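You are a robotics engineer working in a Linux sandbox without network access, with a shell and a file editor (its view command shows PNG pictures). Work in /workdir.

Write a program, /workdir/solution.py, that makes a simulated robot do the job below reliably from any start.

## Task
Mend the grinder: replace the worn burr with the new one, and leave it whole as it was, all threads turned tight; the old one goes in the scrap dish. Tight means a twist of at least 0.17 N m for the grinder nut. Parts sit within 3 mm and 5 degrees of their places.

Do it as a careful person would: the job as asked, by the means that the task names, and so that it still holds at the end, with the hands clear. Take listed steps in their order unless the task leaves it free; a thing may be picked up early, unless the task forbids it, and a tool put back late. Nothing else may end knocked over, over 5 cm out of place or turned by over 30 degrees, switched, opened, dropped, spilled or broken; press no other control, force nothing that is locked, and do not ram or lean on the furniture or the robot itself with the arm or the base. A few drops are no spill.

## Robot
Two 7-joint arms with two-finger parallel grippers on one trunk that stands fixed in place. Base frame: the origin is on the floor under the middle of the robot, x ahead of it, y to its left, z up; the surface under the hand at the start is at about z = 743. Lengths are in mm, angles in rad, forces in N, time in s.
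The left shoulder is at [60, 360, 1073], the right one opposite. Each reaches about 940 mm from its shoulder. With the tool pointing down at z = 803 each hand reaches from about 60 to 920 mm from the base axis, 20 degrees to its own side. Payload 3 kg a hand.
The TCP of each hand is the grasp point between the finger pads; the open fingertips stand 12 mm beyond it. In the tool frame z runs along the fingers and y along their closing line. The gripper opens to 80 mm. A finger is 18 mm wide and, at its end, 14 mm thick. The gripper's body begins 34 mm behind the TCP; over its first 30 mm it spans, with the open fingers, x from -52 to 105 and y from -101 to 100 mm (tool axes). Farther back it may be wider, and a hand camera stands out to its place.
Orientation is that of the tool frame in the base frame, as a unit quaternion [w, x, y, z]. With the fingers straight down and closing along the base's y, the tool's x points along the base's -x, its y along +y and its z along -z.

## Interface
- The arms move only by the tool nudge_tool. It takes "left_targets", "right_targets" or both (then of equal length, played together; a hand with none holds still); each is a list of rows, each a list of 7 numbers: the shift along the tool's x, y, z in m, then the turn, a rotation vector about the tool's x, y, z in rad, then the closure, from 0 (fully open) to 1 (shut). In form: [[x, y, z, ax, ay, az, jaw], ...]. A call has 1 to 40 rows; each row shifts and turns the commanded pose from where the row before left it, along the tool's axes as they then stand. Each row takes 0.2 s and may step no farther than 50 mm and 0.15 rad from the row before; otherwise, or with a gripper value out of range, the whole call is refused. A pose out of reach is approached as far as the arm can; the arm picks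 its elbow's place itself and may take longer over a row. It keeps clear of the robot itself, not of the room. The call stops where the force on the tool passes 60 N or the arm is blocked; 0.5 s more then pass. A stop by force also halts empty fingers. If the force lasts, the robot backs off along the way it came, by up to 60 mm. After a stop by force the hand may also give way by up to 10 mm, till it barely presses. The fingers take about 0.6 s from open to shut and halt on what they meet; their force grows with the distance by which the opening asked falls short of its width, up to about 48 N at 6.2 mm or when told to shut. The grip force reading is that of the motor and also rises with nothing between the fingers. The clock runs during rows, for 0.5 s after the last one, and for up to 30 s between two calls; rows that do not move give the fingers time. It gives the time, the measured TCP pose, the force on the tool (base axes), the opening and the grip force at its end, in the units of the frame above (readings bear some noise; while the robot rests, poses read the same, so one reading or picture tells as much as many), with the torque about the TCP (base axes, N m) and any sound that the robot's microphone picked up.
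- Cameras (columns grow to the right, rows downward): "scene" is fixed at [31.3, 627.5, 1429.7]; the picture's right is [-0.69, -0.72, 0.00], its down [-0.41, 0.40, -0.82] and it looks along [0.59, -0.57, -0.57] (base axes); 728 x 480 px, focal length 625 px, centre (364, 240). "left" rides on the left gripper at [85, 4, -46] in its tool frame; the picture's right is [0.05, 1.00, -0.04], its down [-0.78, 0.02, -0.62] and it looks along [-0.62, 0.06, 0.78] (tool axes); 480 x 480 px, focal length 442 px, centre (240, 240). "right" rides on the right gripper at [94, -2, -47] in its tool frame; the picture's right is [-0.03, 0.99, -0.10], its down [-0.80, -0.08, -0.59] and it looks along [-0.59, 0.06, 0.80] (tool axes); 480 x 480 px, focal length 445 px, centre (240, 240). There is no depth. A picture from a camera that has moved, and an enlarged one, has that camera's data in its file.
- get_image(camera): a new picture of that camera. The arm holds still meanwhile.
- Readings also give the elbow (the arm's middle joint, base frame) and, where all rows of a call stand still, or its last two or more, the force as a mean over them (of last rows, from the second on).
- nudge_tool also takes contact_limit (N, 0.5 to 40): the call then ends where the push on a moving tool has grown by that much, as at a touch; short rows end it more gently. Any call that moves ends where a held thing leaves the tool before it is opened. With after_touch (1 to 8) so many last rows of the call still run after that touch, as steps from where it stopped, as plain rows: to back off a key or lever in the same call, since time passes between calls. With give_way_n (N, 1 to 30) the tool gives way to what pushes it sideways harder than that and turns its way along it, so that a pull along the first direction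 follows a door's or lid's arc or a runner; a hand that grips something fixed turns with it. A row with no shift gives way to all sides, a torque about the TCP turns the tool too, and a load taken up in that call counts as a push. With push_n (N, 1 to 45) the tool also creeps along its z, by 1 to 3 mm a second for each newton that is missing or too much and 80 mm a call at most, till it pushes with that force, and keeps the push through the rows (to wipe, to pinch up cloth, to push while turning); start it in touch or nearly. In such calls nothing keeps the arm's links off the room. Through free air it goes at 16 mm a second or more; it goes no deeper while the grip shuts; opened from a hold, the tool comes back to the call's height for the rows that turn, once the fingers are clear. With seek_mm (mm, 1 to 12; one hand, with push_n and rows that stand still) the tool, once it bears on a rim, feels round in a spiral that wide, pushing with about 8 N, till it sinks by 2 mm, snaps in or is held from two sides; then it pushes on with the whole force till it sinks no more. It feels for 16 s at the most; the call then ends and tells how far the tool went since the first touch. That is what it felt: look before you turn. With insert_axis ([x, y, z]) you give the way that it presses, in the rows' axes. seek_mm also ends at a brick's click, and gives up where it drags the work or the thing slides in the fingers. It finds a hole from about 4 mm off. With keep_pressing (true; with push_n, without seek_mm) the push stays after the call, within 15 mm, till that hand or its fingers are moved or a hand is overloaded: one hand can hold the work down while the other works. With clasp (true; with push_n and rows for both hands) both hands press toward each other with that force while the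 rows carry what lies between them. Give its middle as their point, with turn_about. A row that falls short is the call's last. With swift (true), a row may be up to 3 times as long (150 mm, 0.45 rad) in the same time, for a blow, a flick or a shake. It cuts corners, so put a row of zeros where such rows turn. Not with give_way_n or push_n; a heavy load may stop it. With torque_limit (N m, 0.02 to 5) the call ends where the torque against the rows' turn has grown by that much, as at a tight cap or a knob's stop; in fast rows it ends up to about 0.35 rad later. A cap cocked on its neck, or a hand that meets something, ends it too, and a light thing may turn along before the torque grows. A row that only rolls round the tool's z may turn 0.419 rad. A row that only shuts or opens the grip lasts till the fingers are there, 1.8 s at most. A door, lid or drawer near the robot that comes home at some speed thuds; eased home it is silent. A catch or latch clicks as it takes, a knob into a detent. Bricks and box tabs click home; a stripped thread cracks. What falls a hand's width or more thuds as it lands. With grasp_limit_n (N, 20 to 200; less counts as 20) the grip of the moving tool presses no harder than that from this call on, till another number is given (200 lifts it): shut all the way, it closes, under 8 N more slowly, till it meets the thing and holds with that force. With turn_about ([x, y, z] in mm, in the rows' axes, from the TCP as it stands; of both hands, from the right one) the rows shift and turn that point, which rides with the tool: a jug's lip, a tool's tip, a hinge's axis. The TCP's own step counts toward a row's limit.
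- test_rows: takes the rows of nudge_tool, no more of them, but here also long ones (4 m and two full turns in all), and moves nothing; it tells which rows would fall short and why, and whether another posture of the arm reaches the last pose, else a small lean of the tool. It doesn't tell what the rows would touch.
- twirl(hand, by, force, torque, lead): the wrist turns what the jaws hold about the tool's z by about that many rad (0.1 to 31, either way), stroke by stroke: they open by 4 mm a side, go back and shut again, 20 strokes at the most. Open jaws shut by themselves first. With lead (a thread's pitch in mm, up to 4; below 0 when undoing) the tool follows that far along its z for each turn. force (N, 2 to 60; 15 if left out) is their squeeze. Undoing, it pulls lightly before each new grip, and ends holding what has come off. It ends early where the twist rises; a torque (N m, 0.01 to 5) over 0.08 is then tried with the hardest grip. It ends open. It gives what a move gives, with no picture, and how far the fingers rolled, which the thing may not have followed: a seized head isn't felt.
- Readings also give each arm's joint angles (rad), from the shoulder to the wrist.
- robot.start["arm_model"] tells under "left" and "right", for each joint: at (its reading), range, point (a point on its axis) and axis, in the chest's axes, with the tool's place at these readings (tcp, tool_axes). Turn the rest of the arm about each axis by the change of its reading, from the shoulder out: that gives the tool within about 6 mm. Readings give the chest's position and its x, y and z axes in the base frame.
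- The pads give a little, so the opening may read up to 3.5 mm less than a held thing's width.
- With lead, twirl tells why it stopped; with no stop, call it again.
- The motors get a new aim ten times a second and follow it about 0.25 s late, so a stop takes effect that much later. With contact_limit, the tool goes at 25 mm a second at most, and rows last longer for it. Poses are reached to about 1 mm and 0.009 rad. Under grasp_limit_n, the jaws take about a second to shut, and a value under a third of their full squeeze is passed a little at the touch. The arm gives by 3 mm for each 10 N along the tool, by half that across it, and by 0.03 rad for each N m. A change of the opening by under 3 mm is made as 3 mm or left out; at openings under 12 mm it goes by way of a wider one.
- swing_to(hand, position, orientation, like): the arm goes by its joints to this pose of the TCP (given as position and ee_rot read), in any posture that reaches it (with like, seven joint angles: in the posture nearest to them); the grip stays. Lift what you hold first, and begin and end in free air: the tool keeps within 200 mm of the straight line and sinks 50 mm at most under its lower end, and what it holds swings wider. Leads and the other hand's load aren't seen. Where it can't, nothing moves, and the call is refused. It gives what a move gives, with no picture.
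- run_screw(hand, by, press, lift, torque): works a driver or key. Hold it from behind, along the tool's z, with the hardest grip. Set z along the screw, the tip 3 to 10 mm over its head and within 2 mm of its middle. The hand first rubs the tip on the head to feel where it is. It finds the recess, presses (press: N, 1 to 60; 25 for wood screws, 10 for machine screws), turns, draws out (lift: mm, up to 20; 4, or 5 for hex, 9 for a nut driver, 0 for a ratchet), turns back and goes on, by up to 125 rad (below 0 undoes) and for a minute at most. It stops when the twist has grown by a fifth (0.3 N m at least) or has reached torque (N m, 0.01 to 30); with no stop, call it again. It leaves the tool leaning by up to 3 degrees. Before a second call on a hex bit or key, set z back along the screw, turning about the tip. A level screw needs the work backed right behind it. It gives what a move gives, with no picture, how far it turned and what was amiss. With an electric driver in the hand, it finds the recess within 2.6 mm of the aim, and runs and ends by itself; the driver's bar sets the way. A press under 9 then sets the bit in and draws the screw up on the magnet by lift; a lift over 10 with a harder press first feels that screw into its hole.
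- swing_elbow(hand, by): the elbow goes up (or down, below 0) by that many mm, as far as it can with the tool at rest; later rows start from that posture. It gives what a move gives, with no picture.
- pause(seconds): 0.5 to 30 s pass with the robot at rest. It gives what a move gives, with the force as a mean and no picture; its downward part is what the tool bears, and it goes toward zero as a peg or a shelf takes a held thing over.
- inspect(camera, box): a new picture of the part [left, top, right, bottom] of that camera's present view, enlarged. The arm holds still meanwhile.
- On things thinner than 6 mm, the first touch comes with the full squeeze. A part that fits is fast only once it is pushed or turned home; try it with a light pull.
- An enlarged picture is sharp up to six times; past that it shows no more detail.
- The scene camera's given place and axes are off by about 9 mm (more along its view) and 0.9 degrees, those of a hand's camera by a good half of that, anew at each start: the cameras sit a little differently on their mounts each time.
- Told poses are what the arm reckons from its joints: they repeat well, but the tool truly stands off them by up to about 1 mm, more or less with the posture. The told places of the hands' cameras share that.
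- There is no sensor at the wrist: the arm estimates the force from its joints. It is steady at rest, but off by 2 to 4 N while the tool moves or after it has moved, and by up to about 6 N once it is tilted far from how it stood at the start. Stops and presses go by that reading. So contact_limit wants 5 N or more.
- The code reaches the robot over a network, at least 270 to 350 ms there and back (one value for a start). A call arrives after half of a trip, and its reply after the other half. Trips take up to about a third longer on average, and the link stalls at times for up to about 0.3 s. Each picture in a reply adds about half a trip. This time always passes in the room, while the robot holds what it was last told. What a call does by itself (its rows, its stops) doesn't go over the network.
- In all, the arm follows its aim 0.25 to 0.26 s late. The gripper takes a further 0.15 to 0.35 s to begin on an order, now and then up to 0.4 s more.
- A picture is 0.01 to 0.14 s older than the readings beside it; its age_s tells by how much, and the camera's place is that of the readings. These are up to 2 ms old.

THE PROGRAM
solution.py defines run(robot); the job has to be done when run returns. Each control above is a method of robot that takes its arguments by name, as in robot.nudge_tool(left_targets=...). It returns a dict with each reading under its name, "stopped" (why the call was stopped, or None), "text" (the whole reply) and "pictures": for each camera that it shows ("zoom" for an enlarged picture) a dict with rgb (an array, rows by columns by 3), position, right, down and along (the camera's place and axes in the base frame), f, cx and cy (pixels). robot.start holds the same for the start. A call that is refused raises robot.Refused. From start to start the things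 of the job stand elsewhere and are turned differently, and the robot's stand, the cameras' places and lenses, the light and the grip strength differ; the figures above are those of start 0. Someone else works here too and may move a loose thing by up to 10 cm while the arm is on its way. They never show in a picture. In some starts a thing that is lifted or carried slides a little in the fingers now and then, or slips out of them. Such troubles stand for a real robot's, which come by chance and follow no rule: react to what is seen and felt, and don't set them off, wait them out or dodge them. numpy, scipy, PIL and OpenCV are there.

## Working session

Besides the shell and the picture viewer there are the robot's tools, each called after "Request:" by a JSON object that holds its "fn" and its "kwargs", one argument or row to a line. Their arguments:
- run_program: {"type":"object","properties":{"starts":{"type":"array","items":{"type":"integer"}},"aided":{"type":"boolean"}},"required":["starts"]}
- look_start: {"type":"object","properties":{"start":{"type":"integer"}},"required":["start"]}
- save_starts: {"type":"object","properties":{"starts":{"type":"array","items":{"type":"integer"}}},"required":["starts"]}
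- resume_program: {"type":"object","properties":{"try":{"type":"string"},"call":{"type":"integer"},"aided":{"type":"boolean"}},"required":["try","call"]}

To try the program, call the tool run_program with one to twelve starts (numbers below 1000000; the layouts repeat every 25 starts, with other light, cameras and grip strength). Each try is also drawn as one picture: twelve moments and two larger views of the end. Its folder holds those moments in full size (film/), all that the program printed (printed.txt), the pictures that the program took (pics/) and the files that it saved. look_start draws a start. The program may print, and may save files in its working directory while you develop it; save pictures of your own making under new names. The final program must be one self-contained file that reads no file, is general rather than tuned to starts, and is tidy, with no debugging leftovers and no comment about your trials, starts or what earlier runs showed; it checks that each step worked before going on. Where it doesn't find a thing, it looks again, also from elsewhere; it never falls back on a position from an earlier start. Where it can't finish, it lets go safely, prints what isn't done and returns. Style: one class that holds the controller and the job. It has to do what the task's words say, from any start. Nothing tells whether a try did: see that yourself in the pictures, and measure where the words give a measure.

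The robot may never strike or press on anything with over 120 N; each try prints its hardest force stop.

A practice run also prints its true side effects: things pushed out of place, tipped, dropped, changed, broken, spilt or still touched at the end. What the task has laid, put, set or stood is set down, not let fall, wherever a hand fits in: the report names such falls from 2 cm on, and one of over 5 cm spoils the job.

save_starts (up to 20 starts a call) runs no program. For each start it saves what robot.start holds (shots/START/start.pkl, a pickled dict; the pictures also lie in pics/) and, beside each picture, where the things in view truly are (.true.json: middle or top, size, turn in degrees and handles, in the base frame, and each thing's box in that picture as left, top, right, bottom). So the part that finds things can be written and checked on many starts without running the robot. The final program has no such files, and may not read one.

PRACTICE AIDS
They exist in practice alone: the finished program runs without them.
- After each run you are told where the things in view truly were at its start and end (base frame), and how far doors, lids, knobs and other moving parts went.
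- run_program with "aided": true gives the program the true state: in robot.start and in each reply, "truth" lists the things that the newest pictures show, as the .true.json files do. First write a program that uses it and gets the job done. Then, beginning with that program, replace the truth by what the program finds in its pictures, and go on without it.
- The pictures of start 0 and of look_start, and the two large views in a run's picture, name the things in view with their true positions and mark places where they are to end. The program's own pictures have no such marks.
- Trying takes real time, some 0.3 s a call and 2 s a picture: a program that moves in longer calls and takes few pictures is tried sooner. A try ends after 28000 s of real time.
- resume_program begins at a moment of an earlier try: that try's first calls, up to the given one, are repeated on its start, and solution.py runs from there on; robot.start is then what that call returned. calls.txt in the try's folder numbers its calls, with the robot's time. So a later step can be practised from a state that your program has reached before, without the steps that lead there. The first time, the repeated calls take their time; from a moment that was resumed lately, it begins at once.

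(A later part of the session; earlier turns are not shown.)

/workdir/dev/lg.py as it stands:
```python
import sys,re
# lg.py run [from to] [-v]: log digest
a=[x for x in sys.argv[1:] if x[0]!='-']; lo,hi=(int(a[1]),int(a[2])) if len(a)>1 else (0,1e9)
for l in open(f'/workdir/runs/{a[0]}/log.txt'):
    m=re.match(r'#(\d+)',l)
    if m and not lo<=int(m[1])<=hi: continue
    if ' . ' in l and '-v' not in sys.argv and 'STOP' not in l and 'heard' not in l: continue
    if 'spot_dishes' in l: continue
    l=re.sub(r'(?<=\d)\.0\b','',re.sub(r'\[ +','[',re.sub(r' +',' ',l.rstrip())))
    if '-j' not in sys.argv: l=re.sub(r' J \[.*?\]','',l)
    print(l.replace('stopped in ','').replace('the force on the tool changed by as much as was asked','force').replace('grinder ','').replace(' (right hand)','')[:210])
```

```bash
cd /workdir; python dev/lg.py 023_start0 30 52 -v; echo ...; python dev/lg.py 023_start0 72 88 -v
```

```text
#31 48s . travel>go r 5 [430 -32.8 263.3] [111 40] e [0.6 -0 -0] F [2.7 1.8 -0.9] Tz 0.53 op 80.1
#32 48s spot True 0.75 foot [401.3 62.3 821.4] tilt 0 err [0.3 1.3 0.4] truetilt 0 | worn burr [401.3 62.3 772.5] tilt 0
#34 55s . travel>go l 18 [421.5 149.9 79.1] [-103 3] e [-0.4 0.3 0] F [-2.6 -2.6 1.7] Tz -0.09 op 80.1
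#35 55s spot True 0.77 foot [401.2 62.4 821.4] tilt 0 err [0.2 1.4 0.4] truetilt 0 | worn burr [401.2 62.4 772.5] tilt 0
#36 57s . steady>go l 4 [412.2 109.8 77.3] [-103 3] e [-0.6 -0.5 0.2] F [-1.9 -1.2 1.2] Tz -0.03 op 80.1
#37 60s . steady>creep l 10 [401.8 62.2 75] [-103 3] e [0.3 0.4 0.6] F [-1.3 -1.7 0.8] Tz -0.09 op 80.1
#38 62s . steady>grip l 1 [401.4 61.8 75.1] [-103 3] e [-0.1 0 0.7] F [-1.5 -1.7 0.8] Tz -0.11 op 51.2
#39 63s . unscrew>steady l 2 [401.4 61.8 75] [-103 3] e [-0 0.1 3.6] F [-3 -0.1 11.8] Tz -0.09 op 51.2
#40 64s . unscrew>steady l 2 [401.5 61.6 74.9] [-103 3] e [0.1 -0.1 6.5] F [-4.6 1.6 21.8] Tz -0.02 op 51.2
#41 65s . unscrew>steady l 1 [401.6 61.5 74.7] [-103 3] e [0.2 -0.2 7.2] F [-5.2 2.1 24.2] Tz 0.04 op 51.2
#41 65s steady ->
#43 70s . travel>go r 17 [400.3 62.6 240.3] [217 90] e [-0.9 0.2 0.2] F [1.5 -0.1 -0.1] Tz 0.05 op 35.1
#44 70s spot True 0.65 foot [401.7 62.4 821.4] tilt 0 err [0.7 1.4 0.4] truetilt 0 | worn burr [401.7 62.4 772.5] tilt 0
#45 72s . close_on>go r 4 [401.3 62.1 198.9] [217 90] e [-0.4 0.1 0] F [0.8 -0.4 -0.4] Tz 0.16 op 35.1
#46 74s . close_on>creep r 7 [401.2 62.1 165.2] [217 90] e [-0.5 0.2 0.1] F [0.6 0 -1] Tz 0.11 op 35.1
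#47 76s . close_on>grip r 1 [401.9 61.3 165.5] [217 90] e [0.2 -0.6 0.4] F [0.3 0.1 -1.5] Tz 0.12 op 21.8
#48 78s . take_off>unscrew r 5 [402 61.3 165.7] [297 90] e [0.3 -0.6 -2.8] F [-1.4 -1.6 -7.9] Tz 0.13 op 21.8
#49 82s . take_off>unscrew r 11 [401.8 61 165.9] [297 90] e [0.1 -0.9 -2.8] F [2 -1.1 -7.4] Tz 0.1 op 21.6
#50 87s . take_off>unscrew r 11 [402.3 61.2 165.8] [297 90] e [0.6 -0.7 -3.1] F [0.7 -1.5 -7.1] Tz 0.06 op 22.1
#51 92s . take_off>unscrew r 11 [401.5 61.7 166.6] [297 90] e [-0.2 -0.2 -2.5] F [2.2 0.9 -6.9] Tz 0.07 op 22.1
#52 96s . take_off>unscrew r 11 [401.6 61.6 166.6] [297 90] e [-0.1 -0.3 -2.7] F [1.4 1.1 -6.3] Tz 0.18 op 22.1
...
#72 187s . take_off>unscrew r 11 [401.1 61.3 171.3] [297 90] e [-0.6 -0.6 -2.8] F [0.6 0.1 -9.6] Tz 0.08 op 22.1
#73 192s . take_off>unscrew r 11 [401.1 61.7 171] [297 90] e [-0.6 -0.2 -3.3] F [0.7 1.4 -7.4] Tz 0.02 op 22.4
#74 196s TRUE nut [401, 61, 908] tilt 0 yaw -73
#74 196s . take_off>unscrew r 11 [401.1 62 174] [297 90] e [-0.6 0.1 -0.5] F [-0.6 0 -2.4] Tz -0.13 op 22.1
#75 198s TRUE nut [401, 61, 912] tilt 1 yaw -74
#75 198s . unscrew>nut_comes_up r 2 [401.8 62.1 178.6] [297 90] e [0.1 0.2 0.1] F [-0.6 -0.7 -2] Tz -0.1 op 22.1
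#75 198s unscrew ->
#76 199s TRUE nut [401, 61, 936] tilt 0 yaw -74
#76 199s . lift_off>go r 2 [400.8 61.6 201.7] [297 90] e [-0.9 -0.3 0] F [0 -1.4 -2.7] Tz -0.11 op 22.1
#78 204s TRUE nut [609, -40, 777] tilt 1 yaw -150
#78 204s . travel>go r 15 [610 -39.5 43.7] [220 90] e [0.2 0.6 -0.2] F [-0.4 0.1 -1.2] Tz 0.03 op 22.1
#79 206s TRUE nut [610, -40, 750] tilt 0 yaw -150
#79 206s . set_down>creep r 6 [610.8 -39.1 16.5] [220 90] e [1 1.1 2.6] F [-0.8 -0.8 5.1] Tz 0.09 op 22.1
#80 208s . let_go>grip r 1 [610.5 -39.2 16.7] [220 90] e [0.7 1 2.8] F [0.5 -0.7 0.1] Tz 0.1 op 35.1
#81 210s . let_go>go r 6 [609.8 -39.9 88.9] [220 90] e [-0 0.3 -0] F [1.7 0.5 -2.8] Tz 0 op 35.1
#81 210s set_down ->
#82 211s TRUE barrel [401, 62, 810] tilt 0 yaw -146
#82 211s . lay_aside>stop_steadying l 3 [400.8 62.2 74.3] [-103 3] e [-0.7 0.4 -0.1] F [-1.5 -3.2 1.2] Tz -0.22 op 50.4
#83 213s TRUE foot [406, 59, 821] tilt 0 yaw -143
#83 213s TRUE barrel [408, 59, 810] tilt 0 yaw -142
#83 213s TRUE head [407, 59, 870] tilt 0 yaw -143
#83 213s . stop_steadying>grip l 1 [400.8 62.1 74.4] [-103 3] e [-0.7 0.3 -0] F [-1.4 -3 1.3] Tz -0.22 op 80.1
#84 215s . stop_steadying>go l 7 [421.7 150 79.6] [-103 3] e [-0.1 0.7 0.5] F [-3.4 -3.9 1.6] Tz 0.17 op 80.1
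#86 220s . travel>go l 17 [421.2 420.1 387.4] [-180 90] e [1.2 0.1 0] F [-2 -0.6 0.5] Tz -0.14 op 80.1
#86 220s lay_aside nut -> False
#86 220s == lay_aside nut
#87 220s spot True 0.78 nut [610.7 -38.8 750.1] tilt 0 err [0.7 1.2 0.1] truetilt 0
#87 220s find nut -> nut [610.7 -38.8 750.1] tilt 0 err [0.7 1.2 0.1] truetilt 0
#87 220s lay_aside nut -> True
#87 220s == lay_aside head
```

```bash
cd /workdir; python dev/lg.py 023_start0 230 320 -v | cut -c1-200
```

```text
#230 473s TRUE nut [407, 60, 927] tilt 0 yaw -63
#230 473s . screw_on>creep r 2 [406.7 61 191.8] [297 90] e [0.1 0.1 0.2] F [-1.4 -0.2 0.4] Tz 0.06 op 21.6
#231 476s TRUE nut [406, 60, 905] tilt 0 yaw -63
#231 476s . screw_on>creep r 9 [406.4 60.6 170.3] [297 90] e [0 0 0] F [-0.7 -1.1 1.5] Tz 0.04 op 21.6 STOP row 9: force; the
#232 478s . put_on>screw_on r 5 [407.1 60.8 169.7] [217 90] e [0.7 0.2 1.9] F [-2.5 -2.7 4.5] Tz 0.02 op 21.6
#233 482s . screw_on>tighten r 6 [406.5 60.8 170.7] [297 90] e [0.1 0.2 -0.7] F [-1.9 -1.3 -1.9] Tz 0.01 op 22.1
#234 483s . screw_on>tighten r 5 [407.6 60.6 170.4] [217 90] e [1.2 -0 1.9] F [-2.9 -2.6 2.1] Tz 0.15 op 21.8
#235 487s . screw_on>tighten r 6 [406.9 60.9 170.7] [297 90] e [0.5 0.3 -0.6] F [-1.8 -0.5 -0.8] Tz 0.06 op 22.4
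#236 489s . screw_on>tighten r 5 [407.3 60.8 170.7] [217 90] e [0.9 0.2 2.3] F [-2.6 -1.7 4.5] Tz -0.01 op 22.4
#237 492s . screw_on>tighten r 6 [406.8 60.8 170.9] [297 90] e [0.4 0.2 0.1] F [-1.5 -1.3 -0.2] Tz 0.03 op 22.1
#238 494s . screw_on>tighten r 5 [407.4 60.8 170.6] [217 90] e [1 0.2 2.7] F [-4 -1.7 5.2] Tz -0.01 op 22.1
#239 498s . screw_on>tighten r 6 [406.5 61.2 170.3] [297 90] e [0.1 0.6 -0.4] F [-1.3 -1.4 -2.1] Tz 0 op 21.6
#240 500s . screw_on>tighten r 5 [407.5 60.9 170.1] [217 90] e [1.1 0.3 2.3] F [-1.6 -0.9 4.4] Tz -0.08 op 21.6
#241 504s . screw_on>tighten r 6 [407.1 60.9 169.8] [297 90] e [0.7 0.3 -0.8] F [-2 -1.8 -0.6] Tz 0.05 op 21.6
#242 505s . screw_on>tighten r 5 [407.6 60.9 169.6] [217 90] e [1.2 0.3 1.9] F [-3 -1.6 2.5] Tz -0.1 op 21.6
#243 509s . screw_on>tighten r 6 [407 61 169.6] [297 90] e [0.6 0.4 -0.5] F [-1.2 -0.6 -1.2] Tz 0.03 op 22.1
#244 511s . screw_on>tighten r 5 [407.4 60.8 169.4] [217 90] e [1 0.2 -0.7] F [-0.2 -1.7 -1.4] Tz 0.02 op 22.1
#245 514s . screw_on>tighten r 6 [407 60.8 169.4] [297 90] e [0.6 0.2 -0.7] F [-2.3 -1.4 -2.1] Tz 0.07 op 22.1
#246 516s . screw_on>tighten r 5 [406.9 60.8 169.2] [217 90] e [0.5 0.2 -0.9] F [1.1 -2.2 -1.1] Tz -0.05 op 22.1
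#247 519s . screw_on>tighten r 6 [406.9 60.9 169.6] [297 90] e [0.5 0.3 -0.1] F [-0.6 -0.4 -0.4] Tz 0.08 op 21.8
#248 521s . screw_on>tighten r 5 [407.4 60.7 169.3] [217 90] e [1 0.1 -0.4] F [-0.7 -0.4 -1.1] Tz 0.01 op 21.8
#249 524s . screw_on>tighten r 6 [406.7 61.4 169.1] [297 90] e [0.3 0.8 -0.6] F [-2.2 -1.2 -0.9] Tz 0.04 op 21.6
#250 526s . screw_on>tighten r 5 [407.3 60.5 168.9] [217 90] e [0.9 -0.1 -0.8] F [-0.3 0.7 0.1] Tz 0.02 op 21.6
#251 529s . screw_on>tighten r 6 [406.7 61.1 168.7] [297 90] e [0.3 0.5 -0.6] F [0.6 -0.6 -0.6] Tz -0.01 op 22.1
#252 532s . screw_on>tighten r 5 [407.4 60.6 168.9] [217 90] e [1 -0 -0.4] F [0.7 0.2 -1] Tz 0.06 op 22.1
#253 535s . screw_on>tighten r 6 [406.5 61.5 168.9] [297 90] e [0.1 0.9 -0] F [-0.8 -0.7 -0.7] Tz -0.01 op 22.4
#254 537s . screw_on>tighten r 5 [408.1 60.7 168.8] [217 90] e [1.7 0.1 -0.1] F [0.3 -0.3 -1.3] Tz -0.02 op 22.4
#255 540s . screw_on>tighten r 6 [406.6 61.2 168.5] [297 90] e [0.2 0.6 -0.4] F [0.4 -0.5 -1.2] Tz 0.11 op 22.1
#256 542s . screw_on>tighten r 5 [407.5 61 168.3] [217 90] e [1.1 0.4 -0.6] F [0.2 -1.1 0.1] Tz -0.01 op 22.1
#257 544s . screw_on>tighten r 6 [406.8 61.1 168.1] [297 90] e [0.4 0.5 -0.4] F [-2 -0.9 -1.1] Tz 0.04 op 21.6
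#258 546s . screw_on>tighten r 5 [407.5 60.9 168.3] [217 90] e [1.1 0.3 -0.2] F [0.4 -1.8 -0.3] Tz -0.12 op 21.6
#259 549s . screw_on>tighten r 6 [406.9 60.7 168.2] [297 90] e [0.5 0.1 -0.3] F [-0.4 -0.7 -0.7] Tz 0 op 21.8
#260 551s . screw_on>tighten r 5 [407.3 60.8 168.1] [217 90] e [0.9 0.2 -0.4] F [0.6 -0.2 -1.4] Tz 0.06 op 21.8
#261 554s . screw_on>tighten r 6 [406.8 60.8 168] [297 90] e [0.4 0.2 -0.1] F [-1.3 -1.8 -1.3] Tz -0.01 op 22.1
#262 557s . screw_on>tighten r 5 [407.6 60.9 167.5] [217 90] e [1.2 0.3 -0.6] F [-0.6 -1.4 -1.2] Tz -0.03 op 22.1
#263 560s . screw_on>tighten r 6 [406.7 61.2 168] [297 90] e [0.3 0.6 -0.1] F [-1.1 -1 -0.2] Tz -0.04 op 22.1
#264 562s . screw_on>tighten r 5 [407.4 60.9 167.7] [217 90] e [1 0.3 -0.4] F [0.1 -0.6 0.3] Tz -0.05 op 22.1
#265 566s . screw_on>tighten r 6 [407.1 60.9 167.4] [297 90] e [0.7 0.3 -0.3] F [-2 -1.6 -1.3] Tz 0.03 op 21.6
#266 568s . screw_on>tighten r 5 [407.2 60.9 167.1] [217 90] e [0.8 0.3 -0.6] F [0.2 0.2 -0.7] Tz -0.01 op 21.6
#267 570s . screw_on>tighten r 6 [406.7 61.2 167.4] [297 90] e [0.3 0.6 0.1] F [-2.3 0 -0.7] Tz -0.07 op 21.6
#268 573s . screw_on>tighten r 5 [406.9 60.9 167.1] [217 90] e [0.5 0.3 -0.2] F [1.1 -0.7 -0.8] Tz -0.15 op 21.6
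#269 576s . screw_on>tighten r 6 [406.9 60.6 167.1] [297 90] e [0.5 -0 -0.2] F [-0.2 -0.5 -0.2] Tz 0.04 op 22.1
#270 578s . screw_on>tighten r 5 [407 60.7 166.9] [217 90] e [0.6 0.1 -0.4] F [-2.8 -1.5 0.8] Tz -0.06 op 22.1
#271 581s . screw_on>tighten r 6 [406.6 61 166.4] [297 90] e [0.2 0.4 -0.5] F [-2.6 -1.3 -1.2] Tz -0.02 op 22.4
#272 583s . screw_on>tighten r 5 [406.9 60.7 166.1] [217 90] e [0.5 0.1 -0.8] F [-0.4 -0.5 -1] Tz -0.05 op 22.4
#273 586s . screw_on>tighten r 6 [406.7 60.7 166.4] [297 90] e [0.3 0.1 -0.5] F [-1.1 -2.6 -0.1] Tz 0.03 op 22.1
#274 588s . screw_on>tighten r 5 [406.7 60.5 166.1] [217 90] e [0.3 -0.1 -0.8] F [-1.3 -1.1 -1.5] Tz 0.09 op 22.1
#275 591s . screw_on>tighten r 6 [406.7 60.2 166.3] [297 90] e [0.3 -0.4 -0.2] F [-0.2 -0.4 -2.1] Tz 0.01 op 21.6
#276 593s . screw_on>tighten r 5 [406.8 60.4 166.1] [217 90] e [0.4 -0.2 -0.4] F [-1.4 1.2 -1] Tz -0.06 op 21.6
#277 596s . screw_on>tighten r 6 [407 60.4 165.4] [297 90] e [0.6 -0.2 -0.7] F [0.1 -1.1 -1] Tz -0.01 op 21.8
#278 600s . screw_on>tighten r 5 [407.1 61 165.3] [217 90] e [0.7 0.4 -0.8] F [-0.3 -3.6 -0.4] Tz 0.05 op 21.8
#279 603s . screw_on>tighten r 6 [406.9 61.2 167.1] [297 90] e [0.5 0.6 1] F [-1.8 -0.2 0.2] Tz -0.06 op 22.1
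#280 606s . screw_on>tighten r 5 [407.4 60.8 166.9] [217 90] e [1 0.2 0.8] F [-1.4 -0.1 2.4] Tz -0.02 op 22.1
#281 609s . screw_on>tighten r 6 [407 61.2 165.3] [297 90] e [0.6 0.6 -0.4] F [-2.3 -0.7 -0.2] Tz 0.01 op 22.1
#282 611s . screw_on>tighten r 5 [407.3 61 165.1] [217 90] e [0.9 0.4 -0.6] F [0.8 -1.1 -1.4] Tz -0.01 op 22.1
#283 614s . screw_on>tighten r 6 [407 61.1 165.3] [297 90] e [0.6 0.5 -0.4] F [-1.8 -1.4 -1.3] Tz -0.04 op 21.6
#284 616s . screw_on>tighten r 5 [407.2 60.9 165] [217 90] e [0.8 0.3 -0.7] F [0.4 -2.5 -1.9] Tz 0.06 op 21.6
#285 619s . screw_on>tighten r 6 [406.6 61.1 164.3] [297 90] e [0.2 0.5 -1] F [-1.8 -0.7 -1.7] Tz 0.03 op 21.6
#286 620s . screw_on>tighten r 5 [407.1 60.7 164.1] [217 90] e [0.7 0.1 -1.2] F [-2.3 -1.3 0.6] Tz 0.15 op 21.6
#287 623s . screw_on>tighten r 6 [406.9 61.1 164.6] [297 90] e [0.5 0.5 -0.3] F [-1.8 -0.2 -2] Tz 0.03 op 22.1
#288 625s . screw_on>tighten r 5 [407 60.7 164.2] [217 90] e [0.6 0.1 -0.7] F [-0.3 -1.9 -1.1] Tz -0.03 op 22.1
#289 628s . screw_on>tighten r 6 [406.4 61.3 164.4] [297 90] e [0 0.7 -0.5] F [-1.5 -1 -2] Tz 0.06 op 22.1
#290 630s . screw_on>tighten r 5 [407.1 61 164.2] [217 90] e [0.7 0.4 -0.7] F [-0.6 -0.6 -1.4] Tz 0.01 op 22.1
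#291 633s . screw_on>tighten r 6 [406.5 61.6 164.6] [297 90] e [0.1 1 0.1] F [-2.3 -2.7 -1.6] Tz 0.13 op 21.8
#292 635s . screw_on>tighten r 5 [407.3 61.1 164.1] [217 90] e [0.9 0.5 -0.4] F [-0.5 -0.8 -0.8] Tz -0.01 op 21.8
#293 638s . screw_on>tighten r 6 [407.2 61.1 164.5] [297 90] e [0.8 0.5 -0] F [-2.1 -0.7 -0.4] Tz 0.05 op 21.6
#294 640s . screw_on>tighten r 5 [406.8 60.8 164.1] [217 90] e [0.4 0.2 -0.4] F [-1.9 -0.6 -0.7] Tz 0.05 op 21.6
#295 644s . screw_on>tighten r 6 [406.8 61 163.9] [297 90] e [0.4 0.4 -0.2] F [-2.1 -0.8 -0.6] Tz 0.06 op 22.1
#296 645s . screw_on>tighten r 5 [406.7 61.1 163.8] [249 90] e [0 0 0] F [1 1.3 0.3] Tz -0.18 op 21.8 STOP row 4: the torque grew by the amount asked; the commanded pose is
#297 648s . screw_on>tighten r 6 [406.4 61.5 163.7] [297 90] e [-0.3 0.4 -0.1] F [-1.1 -2.3 0] Tz 0.01 op 22.4
#298 649s . screw_on>tighten r 5 [406.3 61.5 163.7] [294 90] e [0 0 0] F [-0.8 0.7 0.6] Tz -0.12 op 22.4 STOP row 2: the torque grew by the amount asked; the commanded pose is
#299 652s . screw_on>tighten r 6 [406.4 61.4 163.8] [297 90] e [0.1 -0.1 0.1] F [-0.6 0 -0.3] Tz 0.18 op 22.1
#300 654s . screw_on>tighten r 5 [406.2 61.7 163.5] [277 90] e [0 0 0] F [0.7 0.2 -0.9] Tz -0.14 op 21.6 STOP row 3: the torque grew by the amount asked; the commanded pose is
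#301 655s . tighten>grip r 1 [406.2 61.7 163.5] [277 90] e [0 0 0] F [1.1 0.6 -0.8] Tz 0.04 op 33.8
#302 657s . tighten>go r 6 [406.2 62.3 238.3] [277 90] e [0.1 0.3 -0.2] F [-1.4 0.7 -1.7] Tz 0.04 op 33.8
#302 657s screw_on ->
#303 658s TRUE foot [406, 61, 826] tilt 0 yaw -153
#303 658s TRUE burr [405, 60, 777] tilt 0 yaw -93
#303 658s TRUE barrel [406, 60, 814] tilt 0 yaw -131
#303 658s TRUE head [405, 61, 875] tilt 0 yaw -135
#303 658s TRUE nut [406, 61, 903] tilt 0 yaw 172
#303 658s . put_on>stop_steadying l 3 [406 61 78.2] [-103 3] e [-0.6 0.1 4.2] F [-1.5 -2.7 -5.1] Tz -0.1 op 51.5
#304 660s TRUE foot [419, 58, 823] tilt 4 yaw -153
#304 660s TRUE burr [423, 56, 774] tilt 4 yaw -94
#304 660s TRUE barrel [420, 56, 811] tilt 4 yaw -131
#304 660s TRUE head [416, 57, 871] tilt 4 yaw -135
#304 660s TRUE nut [414, 58, 900] tilt 4 yaw 172
#304 660s . stop_steadying>grip l 1 [406.5 60.9 79] [-103 3] e [-0.1 0 5] F [0.6 -3 1.2] Tz -0.1 op 80.1
#305 663s TRUE foot [426, 79, 821] tilt 0 yaw -114
#305 663s TRUE burr [426, 79, 772] tilt 0 yaw -54
#305 663s TRUE barrel [426, 78, 809] tilt 0 yaw -92
#305 663s TRUE head [426, 78, 870] tilt 0 yaw -96
#305 663s TRUE nut [426, 79, 898] tilt 0 yaw -149
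#305 663s . stop_steadying>go l 7 [428.7 147.7 84.3] [-103 3] e [2.1 -0.8 5.6] F [-2.2 -3.9 1.4] Tz -0.2 op 80.1
#307 667s . travel>go l 17 [420.4 420.9 386.3] [-180 90] e [0.4 0.9 -1.1] F [-1.9 -2.2 0.9] Tz -0.12 op 80.1
#307 667s put_on nut -> False
#307 667s == put_on nut
#308 667s spot True 0.75 foot [426.2 79.9 821.4] tilt 0 err [0.2 0.9 0.4] truetilt 0 | nut [425.9 80 898.2] tilt 0 err [-0.1 1 0.2] truetilt 0
#308 667s find nut -> nut [425.9 80 898.2] tilt 0 err [-0.1 1 0.2] truetilt 0
#308 667s put_on nut -> True
#308 667s END scale 0.9805318869617029 table 742.6076179695111 eye [2.2 -6.3 3] real 1243.2291979789734
```

```bash
cd /workdir; grep -h -o "STOP.*" runs/023_start0/log.txt | sort | uniq -c | head; head -5 runs/023_start0/calls.txt; sed -n '296,306p' runs/023_start0/calls.txt | cut -c1-400; for s in 6 13 14; do echo == $s; python dev/lg.py 023_start$s -v | grep -E "stop_steadying|TRUE foot|>steady|steady>" | cut -c1-170; done
```

```text
      1 STOP stopped in row 2 (right hand): the torque grew by the amount asked; the commanded pose is 
      1 STOP stopped in row 3 (right hand): the torque grew by the amount asked; the commanded pose is 
      1 STOP stopped in row 4 (right hand): the torque grew by the amount asked; the commanded pose is 
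      2 STOP stopped in row 6 (right hand): the force on the tool changed by as much as was asked; the 
      1 STOP stopped in row 8 (right hand): the force on the tool changed by as much as was asked; the 
      2 STOP stopped in row 9 (right hand): the force on the tool changed by as much as was asked; the 
1 2.5 s nudge_tool
2 2.8 s test_rows
3 5.8 s nudge_tool
4 6.1 s get_image
5 6.6 s test_rows
296 645.3 s nudge_tool
297 648.2 s nudge_tool
298 649.3 s nudge_tool
299 652.3 s nudge_tool
300 653.6 s nudge_tool
301 655.0 s nudge_tool
302 657.1 s nudge_tool
303 658.5 s nudge_tool
304 660.4 s nudge_tool
305 662.6 s nudge_tool
306 663.0 s test_rows
== 6
#36 51s . steady>go l 4 [749 33.7 75.1] [-74 3] e [-0 0.2 0.1] F [0.3 0 -1.3] Tz 0.13 op 80
#37 54s . steady>creep l 11 [762.9 -14.5 71.8] [-74 3] e [0.2 0 -0.6] F [0.9 -0.5 -2.9] Tz 0.05 op 80
#38 56s . steady>grip l 1 [763.9 -14.4 72.3] [-74 3] e [1.2 0.1 -0.1] F [5.5 0.2 -3.6] Tz -0.28 op 51
#39 58s . unscrew>steady l 2 [764 -14.4 72.2] [-74 3] e [1.3 0.2 2.8] F [3.3 1 1.3] Tz -0.25 op 51
#40 59s . unscrew>steady l 2 [763.5 -14.5 71.6] [-74 3] e [0.8 0.1 5.2] F [3.8 -0.1 4.8] Tz -0.15 op 50.8
#41 60s . unscrew>steady l 2 [763.5 -14.6 71.2] [-74 3] e [0.7 0.1 7.8] F [1.4 1.4 9.7] Tz -0.17 op 50.7
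#42 61s . unscrew>steady l 2 [763.9 -14.5 70.8] [-74 3] e [1.1 0.2 10.4] F [-0.8 2.8 15.7] Tz -0.19 op 50.6
#43 62s . unscrew>steady l 1 [763.9 -14.6 70.7] [-74 3] e [1.1 0.1 11.7] F [-1.7 3.3 18.1] Tz -0.17 op 50.6
#86 225s . lay_aside>stop_steadying l 5 [765.5 -16 83.3] [-74 3] e [2.7 -1.3 10.9] F [1.7 -0.3 -4.3] Tz -0.16 op 50.5
#87 226s . stop_steadying>grip l 1 [765.4 -16.1 83.3] [-74 3] e [2.6 -1.4 10.9] F [1.4 0.8 -3.2] Tz -0.13 op 79.5
#88 228s . stop_steadying>go l 7 [739.9 69.8 87.2] [-74 3] e [1.8 -1.9 10.1] F [1.9 -1.6 -3.6] Tz -0.09 op 79.5
#230 486s . steady>go l 4 [747.9 31.9 75] [-74 3] e [-0.8 -0.7 -0.6] F [1 -0.4 -2.9] Tz 0.1 op 79.5
#231 489s . steady>creep l 10 [762.4 -16.3 73.9] [-74 3] e [-0 -0.9 0.9] F [0.9 0.7 -2.9] Tz 0.02 op 79.5
#232 491s . steady>grip l 1 [762.3 -16 73.4] [-74 3] e [-0.1 -0.6 0.4] F [1 0.6 -3.3] Tz 0.02 op 50.2
#233 492s . put_on>steady l 2 [762.6 -16 73.3] [-74 3] e [0.2 -0.6 3.3] F [-0.9 1.6 2.4] Tz 0 op 50.2
#234 493s . put_on>steady l 2 [762.6 -16 71.6] [-74 3] e [0.1 -0.5 4.6] F [-1.2 0.5 5.5] Tz 0.02 op 49.5
#235 495s . put_on>steady l 2 [762.6 -16.1 71.6] [-74 3] e [0.1 -0.6 7.6] F [-3 1.6 11] Tz 0.03 op 49.5
#236 496s . put_on>steady l 2 [762.7 -16.2 71.4] [-74 3] e [0.2 -0.7 10.3] F [-5.1 3 16.7] Tz 0.01 op 49.5
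#237 497s . put_on>steady l 1 [762.8 -16.2 71.4] [-74 3] e [0.3 -0.6 11.5] F [-6 3.5 18.4] Tz 0.04 op 49.5
#314 686s TRUE foot [765, -18, 834] tilt 0 yaw -77
#314 686s . put_on>stop_steadying l 5 [763.9 -17.3 83.2] [-74 3] e [1.4 -1.7 10.2] F [1.6 -0.5 -15.2] Tz -0.1 op 49.3
#315 687s TRUE foot [758, -21, 821] tilt 0 yaw -77
#315 687s . stop_steadying>grip l 1 [764.2 -17.6 84.3] [-74 3] e [1.7 -2 11.3] F [1.1 -1.6 -2] Tz 0.03 op 80
#316 689s . stop_steadying>go l 7 [742.6 70 87] [-74 3] e [4.7 -0.9 9.3] F [1.3 -2.2 -1.3] Tz 0.05 op 80
== 13
#38 58s . steady>go l 4 [375.9 -119.1 78.2] [-123 3] e [1.2 0.5 -0.5] F [3.6 0.6 0.4] Tz -0.33 op 80
#39 61s . steady>creep l 11 [348 -161.4 76] [-123 3] e [0.5 0.1 -0.1] F [2.4 -0.1 -0.4] Tz -0.28 op 80
#40 63s . steady>grip l 1 [347.9 -161.5 76.2] [-123 3] e [0.4 -0 0.1] F [2.3 1.2 3.6] Tz -0.28 op 52.3
#41 64s . unscrew>steady l 2 [347.9 -161.5 76.1] [-123 3] e [0.4 0 3] F [1.6 3 9] Tz -0.28 op 52.3
#42 66s . unscrew>steady l 2 [348 -161.7 76.1] [-123 3] e [0.5 -0.2 6] F [0.6 5.1 17.1] Tz -0.31 op 52.3
#43 67s . unscrew>steady l 2 [348.1 -161.8 76] [-123 3] e [0.7 -0.2 8.9] F [-0.4 7.7 25.5] Tz -0.31 op 52.2
#81 206s . lay_aside>stop_steadying l 3 [348.4 -163.2 83.3] [-123 3] e [1 -1.6 7.2] F [3.7 0.6 -1.9] Tz -0.42 op 51.6
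#82 208s . stop_steadying>grip l 1 [348.5 -163.3 83.6] [-123 3] e [1.1 -1.7 7.5] F [4.3 0.6 0.7] Tz -0.49 op 79.6
#83 210s . stop_steadying>go l 7 [397.8 -87.8 87.6] [-123 3] e [1.3 -1.6 6.8] F [2.7 -3.2 0.4] Tz -0.29 op 79.6
#215 436s . steady>go l 4 [377.8 -119.3 78] [-123 3] e [0.3 -0.1 -0.2] F [3.4 -1.3 1.2] Tz -0.24 op 79.6
#216 439s . steady>creep l 10 [350.6 -160.6 75] [-123 3] e [0.3 0.4 -0.5] F [5.1 -1.3 0.1] Tz -0.49 op 79.6
#217 441s . steady>grip l 1 [350.5 -160.9 75.4] [-123 3] e [0.2 0.1 -0.1] F [4.1 -1.6 0.2] Tz -0.4 op 51.2
#218 442s . put_on>steady l 2 [350.6 -160.9 75.4] [-123 3] e [0.3 0.2 2.9] F [2.9 0.8 8.6] Tz -0.39 op 51.2
#219 443s . put_on>steady l 2 [350.6 -161 75.4] [-123 3] e [0.3 0.1 5.9] F [1.8 3.6 17.2] Tz -0.4 op 51.2
#220 445s . put_on>steady l 2 [350.6 -161.1 75.4] [-123 3] e [0.3 0 8] F [0.9 5 22.6] Tz -0.37 op 51.2
#283 597s TRUE foot [349, -163, 836] tilt 0 yaw -89
#283 597s . put_on>stop_steadying l 3 [350.5 -162.8 83.7] [-123 3] e [0.2 -1.7 8.2] F [3.7 -0.4 -5.3] Tz -0.4 op 51.1
#284 599s TRUE foot [349, -163, 828] tilt 0 yaw -88
#284 599s . stop_steadying>grip l 1 [350.5 -162.9 83.9] [-123 3] e [0.2 -1.8 8.4] F [2.1 0.2 -0.6] Tz -0.23 op 80
#285 601s . stop_steadying>go l 7 [401.7 -88.3 87.9] [-123 3] e [2.6 -2.6 7.7] F [2.4 -1.5 -2] Tz -0.26 op 80
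== 14
#57 89s . steady>go l 4 [705.5 -48.6 76.1] [-81 3] e [1.3 0.2 0.2] F [-1.5 0.1 -1.4] Tz 0.14 op 80
#58 92s . steady>creep l 11 [711.7 -97.7 73.6] [-81 3] e [-0.3 0.4 0.3] F [-0.2 -0.3 -1.6] Tz -0.06 op 80
#59 94s TRUE foot [711, -97, 811] tilt 0 yaw -3
#59 94s . steady>grip l 1 [712 -97.6 73.6] [-81 3] e [0 0.5 0.3] F [0.5 -0.5 -1.6] Tz -0.11 op 50
#60 95s . unscrew>steady l 2 [712 -97.7 73.5] [-81 3] e [-0 0.4 3.2] F [-2.2 0.9 4.3] Tz -0.09 op 50
#61 96s . unscrew>steady l 2 [712.2 -97.8 73.4] [-81 3] e [0.2 0.4 6.1] F [-4.6 2.5 9.7] Tz -0.09 op 50
#62 98s . unscrew>steady l 2 [712.7 -98 73.3] [-81 3] e [0.7 0.2 9] F [-6.9 4.1 15.2] Tz -0.14 op 50
#63 99s . unscrew>steady l 2 [712.9 -98.2 73.2] [-81 3] e [0.9 0 11.1] F [-5.3 4.6 18.5] Tz -0.17 op 50
#64 100s . unscrew>steady l 1 [713 -98.2 73.1] [-81 3] e [1 0.1 12.2] F [-4.6 3.2 20] Tz -0.18 op 50
#107 264s . lay_aside>stop_steadying l 5 [712.3 -97.8 73.9] [-81 3] e [0.3 0.4 0.6] F [-0.2 -0.5 -2.2] Tz -0.06 op 49.8
#108 266s . stop_steadying>grip l 1 [712.6 -97.9 73.6] [-81 3] e [0.6 0.3 0.3] F [-0.3 0 -1.8] Tz -0.1 op 79.8
#109 268s . stop_steadying>go l 7 [698.2 -8.7 78.3] [-81 3] e [0.2 0.7 0.2] F [-1.1 -0.5 -2.4] Tz -0.07 op 79.8
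#306 603s . steady>go l 4 [703.2 -47.6 76] [-81 3] e [-1.2 0.7 -0.5] F [-0.3 0.4 -2.4] Tz -0.14 op 79.8
#307 606s . steady>creep l 11 [711.7 -97.6 74.2] [-81 3] e [-0.4 -0 0.3] F [-0.2 1.7 -2.2] Tz -0.3 op 79.8
#308 608s . steady>grip l 1 [712.3 -97.5 73.9] [-81 3] e [0.2 0.1 0] F [-0.3 1.3 -1.8] Tz -0.23 op 50
#309 609s . put_on>steady l 2 [712.5 -97.5 73.8] [-81 3] e [0.3 0.1 2.9] F [-2.1 2.3 3.7] Tz -0.2 op 50
#310 611s . put_on>steady l 2 [712.8 -97.6 73.7] [-81 3] e [0.6 0 5.8] F [-4.4 3.8 9.6] Tz -0.21 op 50
#311 612s . put_on>steady l 2 [712.8 -97.7 73.6] [-81 3] e [0.6 -0 8.8] F [-2.9 3.2 14.4] Tz -0.2 op 50
#312 613s . put_on>steady l 2 [713 -97.8 73.4] [-81 3] e [0.8 -0.1 10.9] F [-4.4 4.2 18.1] Tz -0.17 op 50
#313 614s . put_on>steady l 1 [713.1 -97.9 73.4] [-81 3] e [0.9 -0.2 12.1] F [-5.2 4.9 20.4] Tz -0.18 op 50
#329 646s . recover>stop_steadying l 5 [712.3 -97.8 73.6] [-81 3] e [0.1 -0.1 -0.3] F [1.8 0 -1.8] Tz -0.19 op 49.9
#330 647s . stop_steadying>grip l 1 [712.4 -97.7 73.6] [-81 3] e [0.2 -0 -0.3] F [-0.1 0.4 -1.8] Tz -0.13 op 79.9
#331 650s . stop_steadying>go l 7 [698.3 -8.5 79.4] [-81 3] e [0.1 0.4 0.8] F [-0.5 -0.3 -4.3] Tz -0.16 op 79.9
#346 675s . steady>go l 4 [704.1 -47.8 76.4] [-81 3] e [0.2 0.6 -0] F [-0.3 0.3 -2.4] Tz -0.06 op 79.9
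#347 678s . steady>creep l 11 [711.5 -97.9 74.4] [-81 3] e [-0.1 -0.1 0.6] F [-0.2 1.8 -2] Tz -0.07 op 79.9
#348 680s . steady>grip l 1 [712 -97.9 74.7] [-81 3] e [0.4 -0.1 0.9] F [-0.1 0.7 -2.9] Tz -0.14 op 50.2
#349 682s . put_on>steady l 2 [712.3 -98.1 74.3] [-81 3] e [0.7 -0.3 3.5] F [-2 2.1 2.6] Tz -0.13 op 50.2
#350 683s . put_on>steady l 2 [712.3 -98.2 73.8] [-81 3] e [0.7 -0.3 6] F [-2.3 3.4 8.4] Tz -0.03 op 50
#351 684s . put_on>steady l 2 [712.4 -98.2 73.8] [-81 3] e [0.8 -0.3 9.1] F [-3.2 3.3 13.8] Tz -0.01 op 50
#352 686s . put_on>steady l 2 [712.5 -98.2 73.7] [-81 3] e [0.9 -0.3 11.2] F [-4.4 4 17.5] Tz -0.04 op 50
#353 687s . put_on>steady l 1 [712.6 -98.2 73.6] [-81 3] e [1 -0.2 12.2] F [-4.9 4.6 19.5] Tz -0.04 op 49.9
#444 912s TRUE foot [714, -100, 823] tilt 0 yaw -16
#444 912s . put_on>stop_steadying l 5 [713.2 -98.4 84.6] [-81 3] e [1.6 -0.4 10.7] F [-1.4 0.5 -11.6] Tz -0.02 op 49.8
#445 914s TRUE foot [728, -101, 812] tilt 3 yaw -13
#445 914s . stop_steadying>grip l 1 [713.6 -98.7 85.7] [-81 3] e [2 -0.7 11.8] F [0.2 -0.4 -4.4] Tz 0 op 80
#446 916s TRUE foot [725, -89, 811] tilt 0 yaw 10
#446 916s . stop_steadying>go l 7 [706.5 -9.3 88.6] [-81 3] e [8.8 -0.1 10] F [-1.7 1.3 -2.9] Tz 0.01 op 79.8
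```

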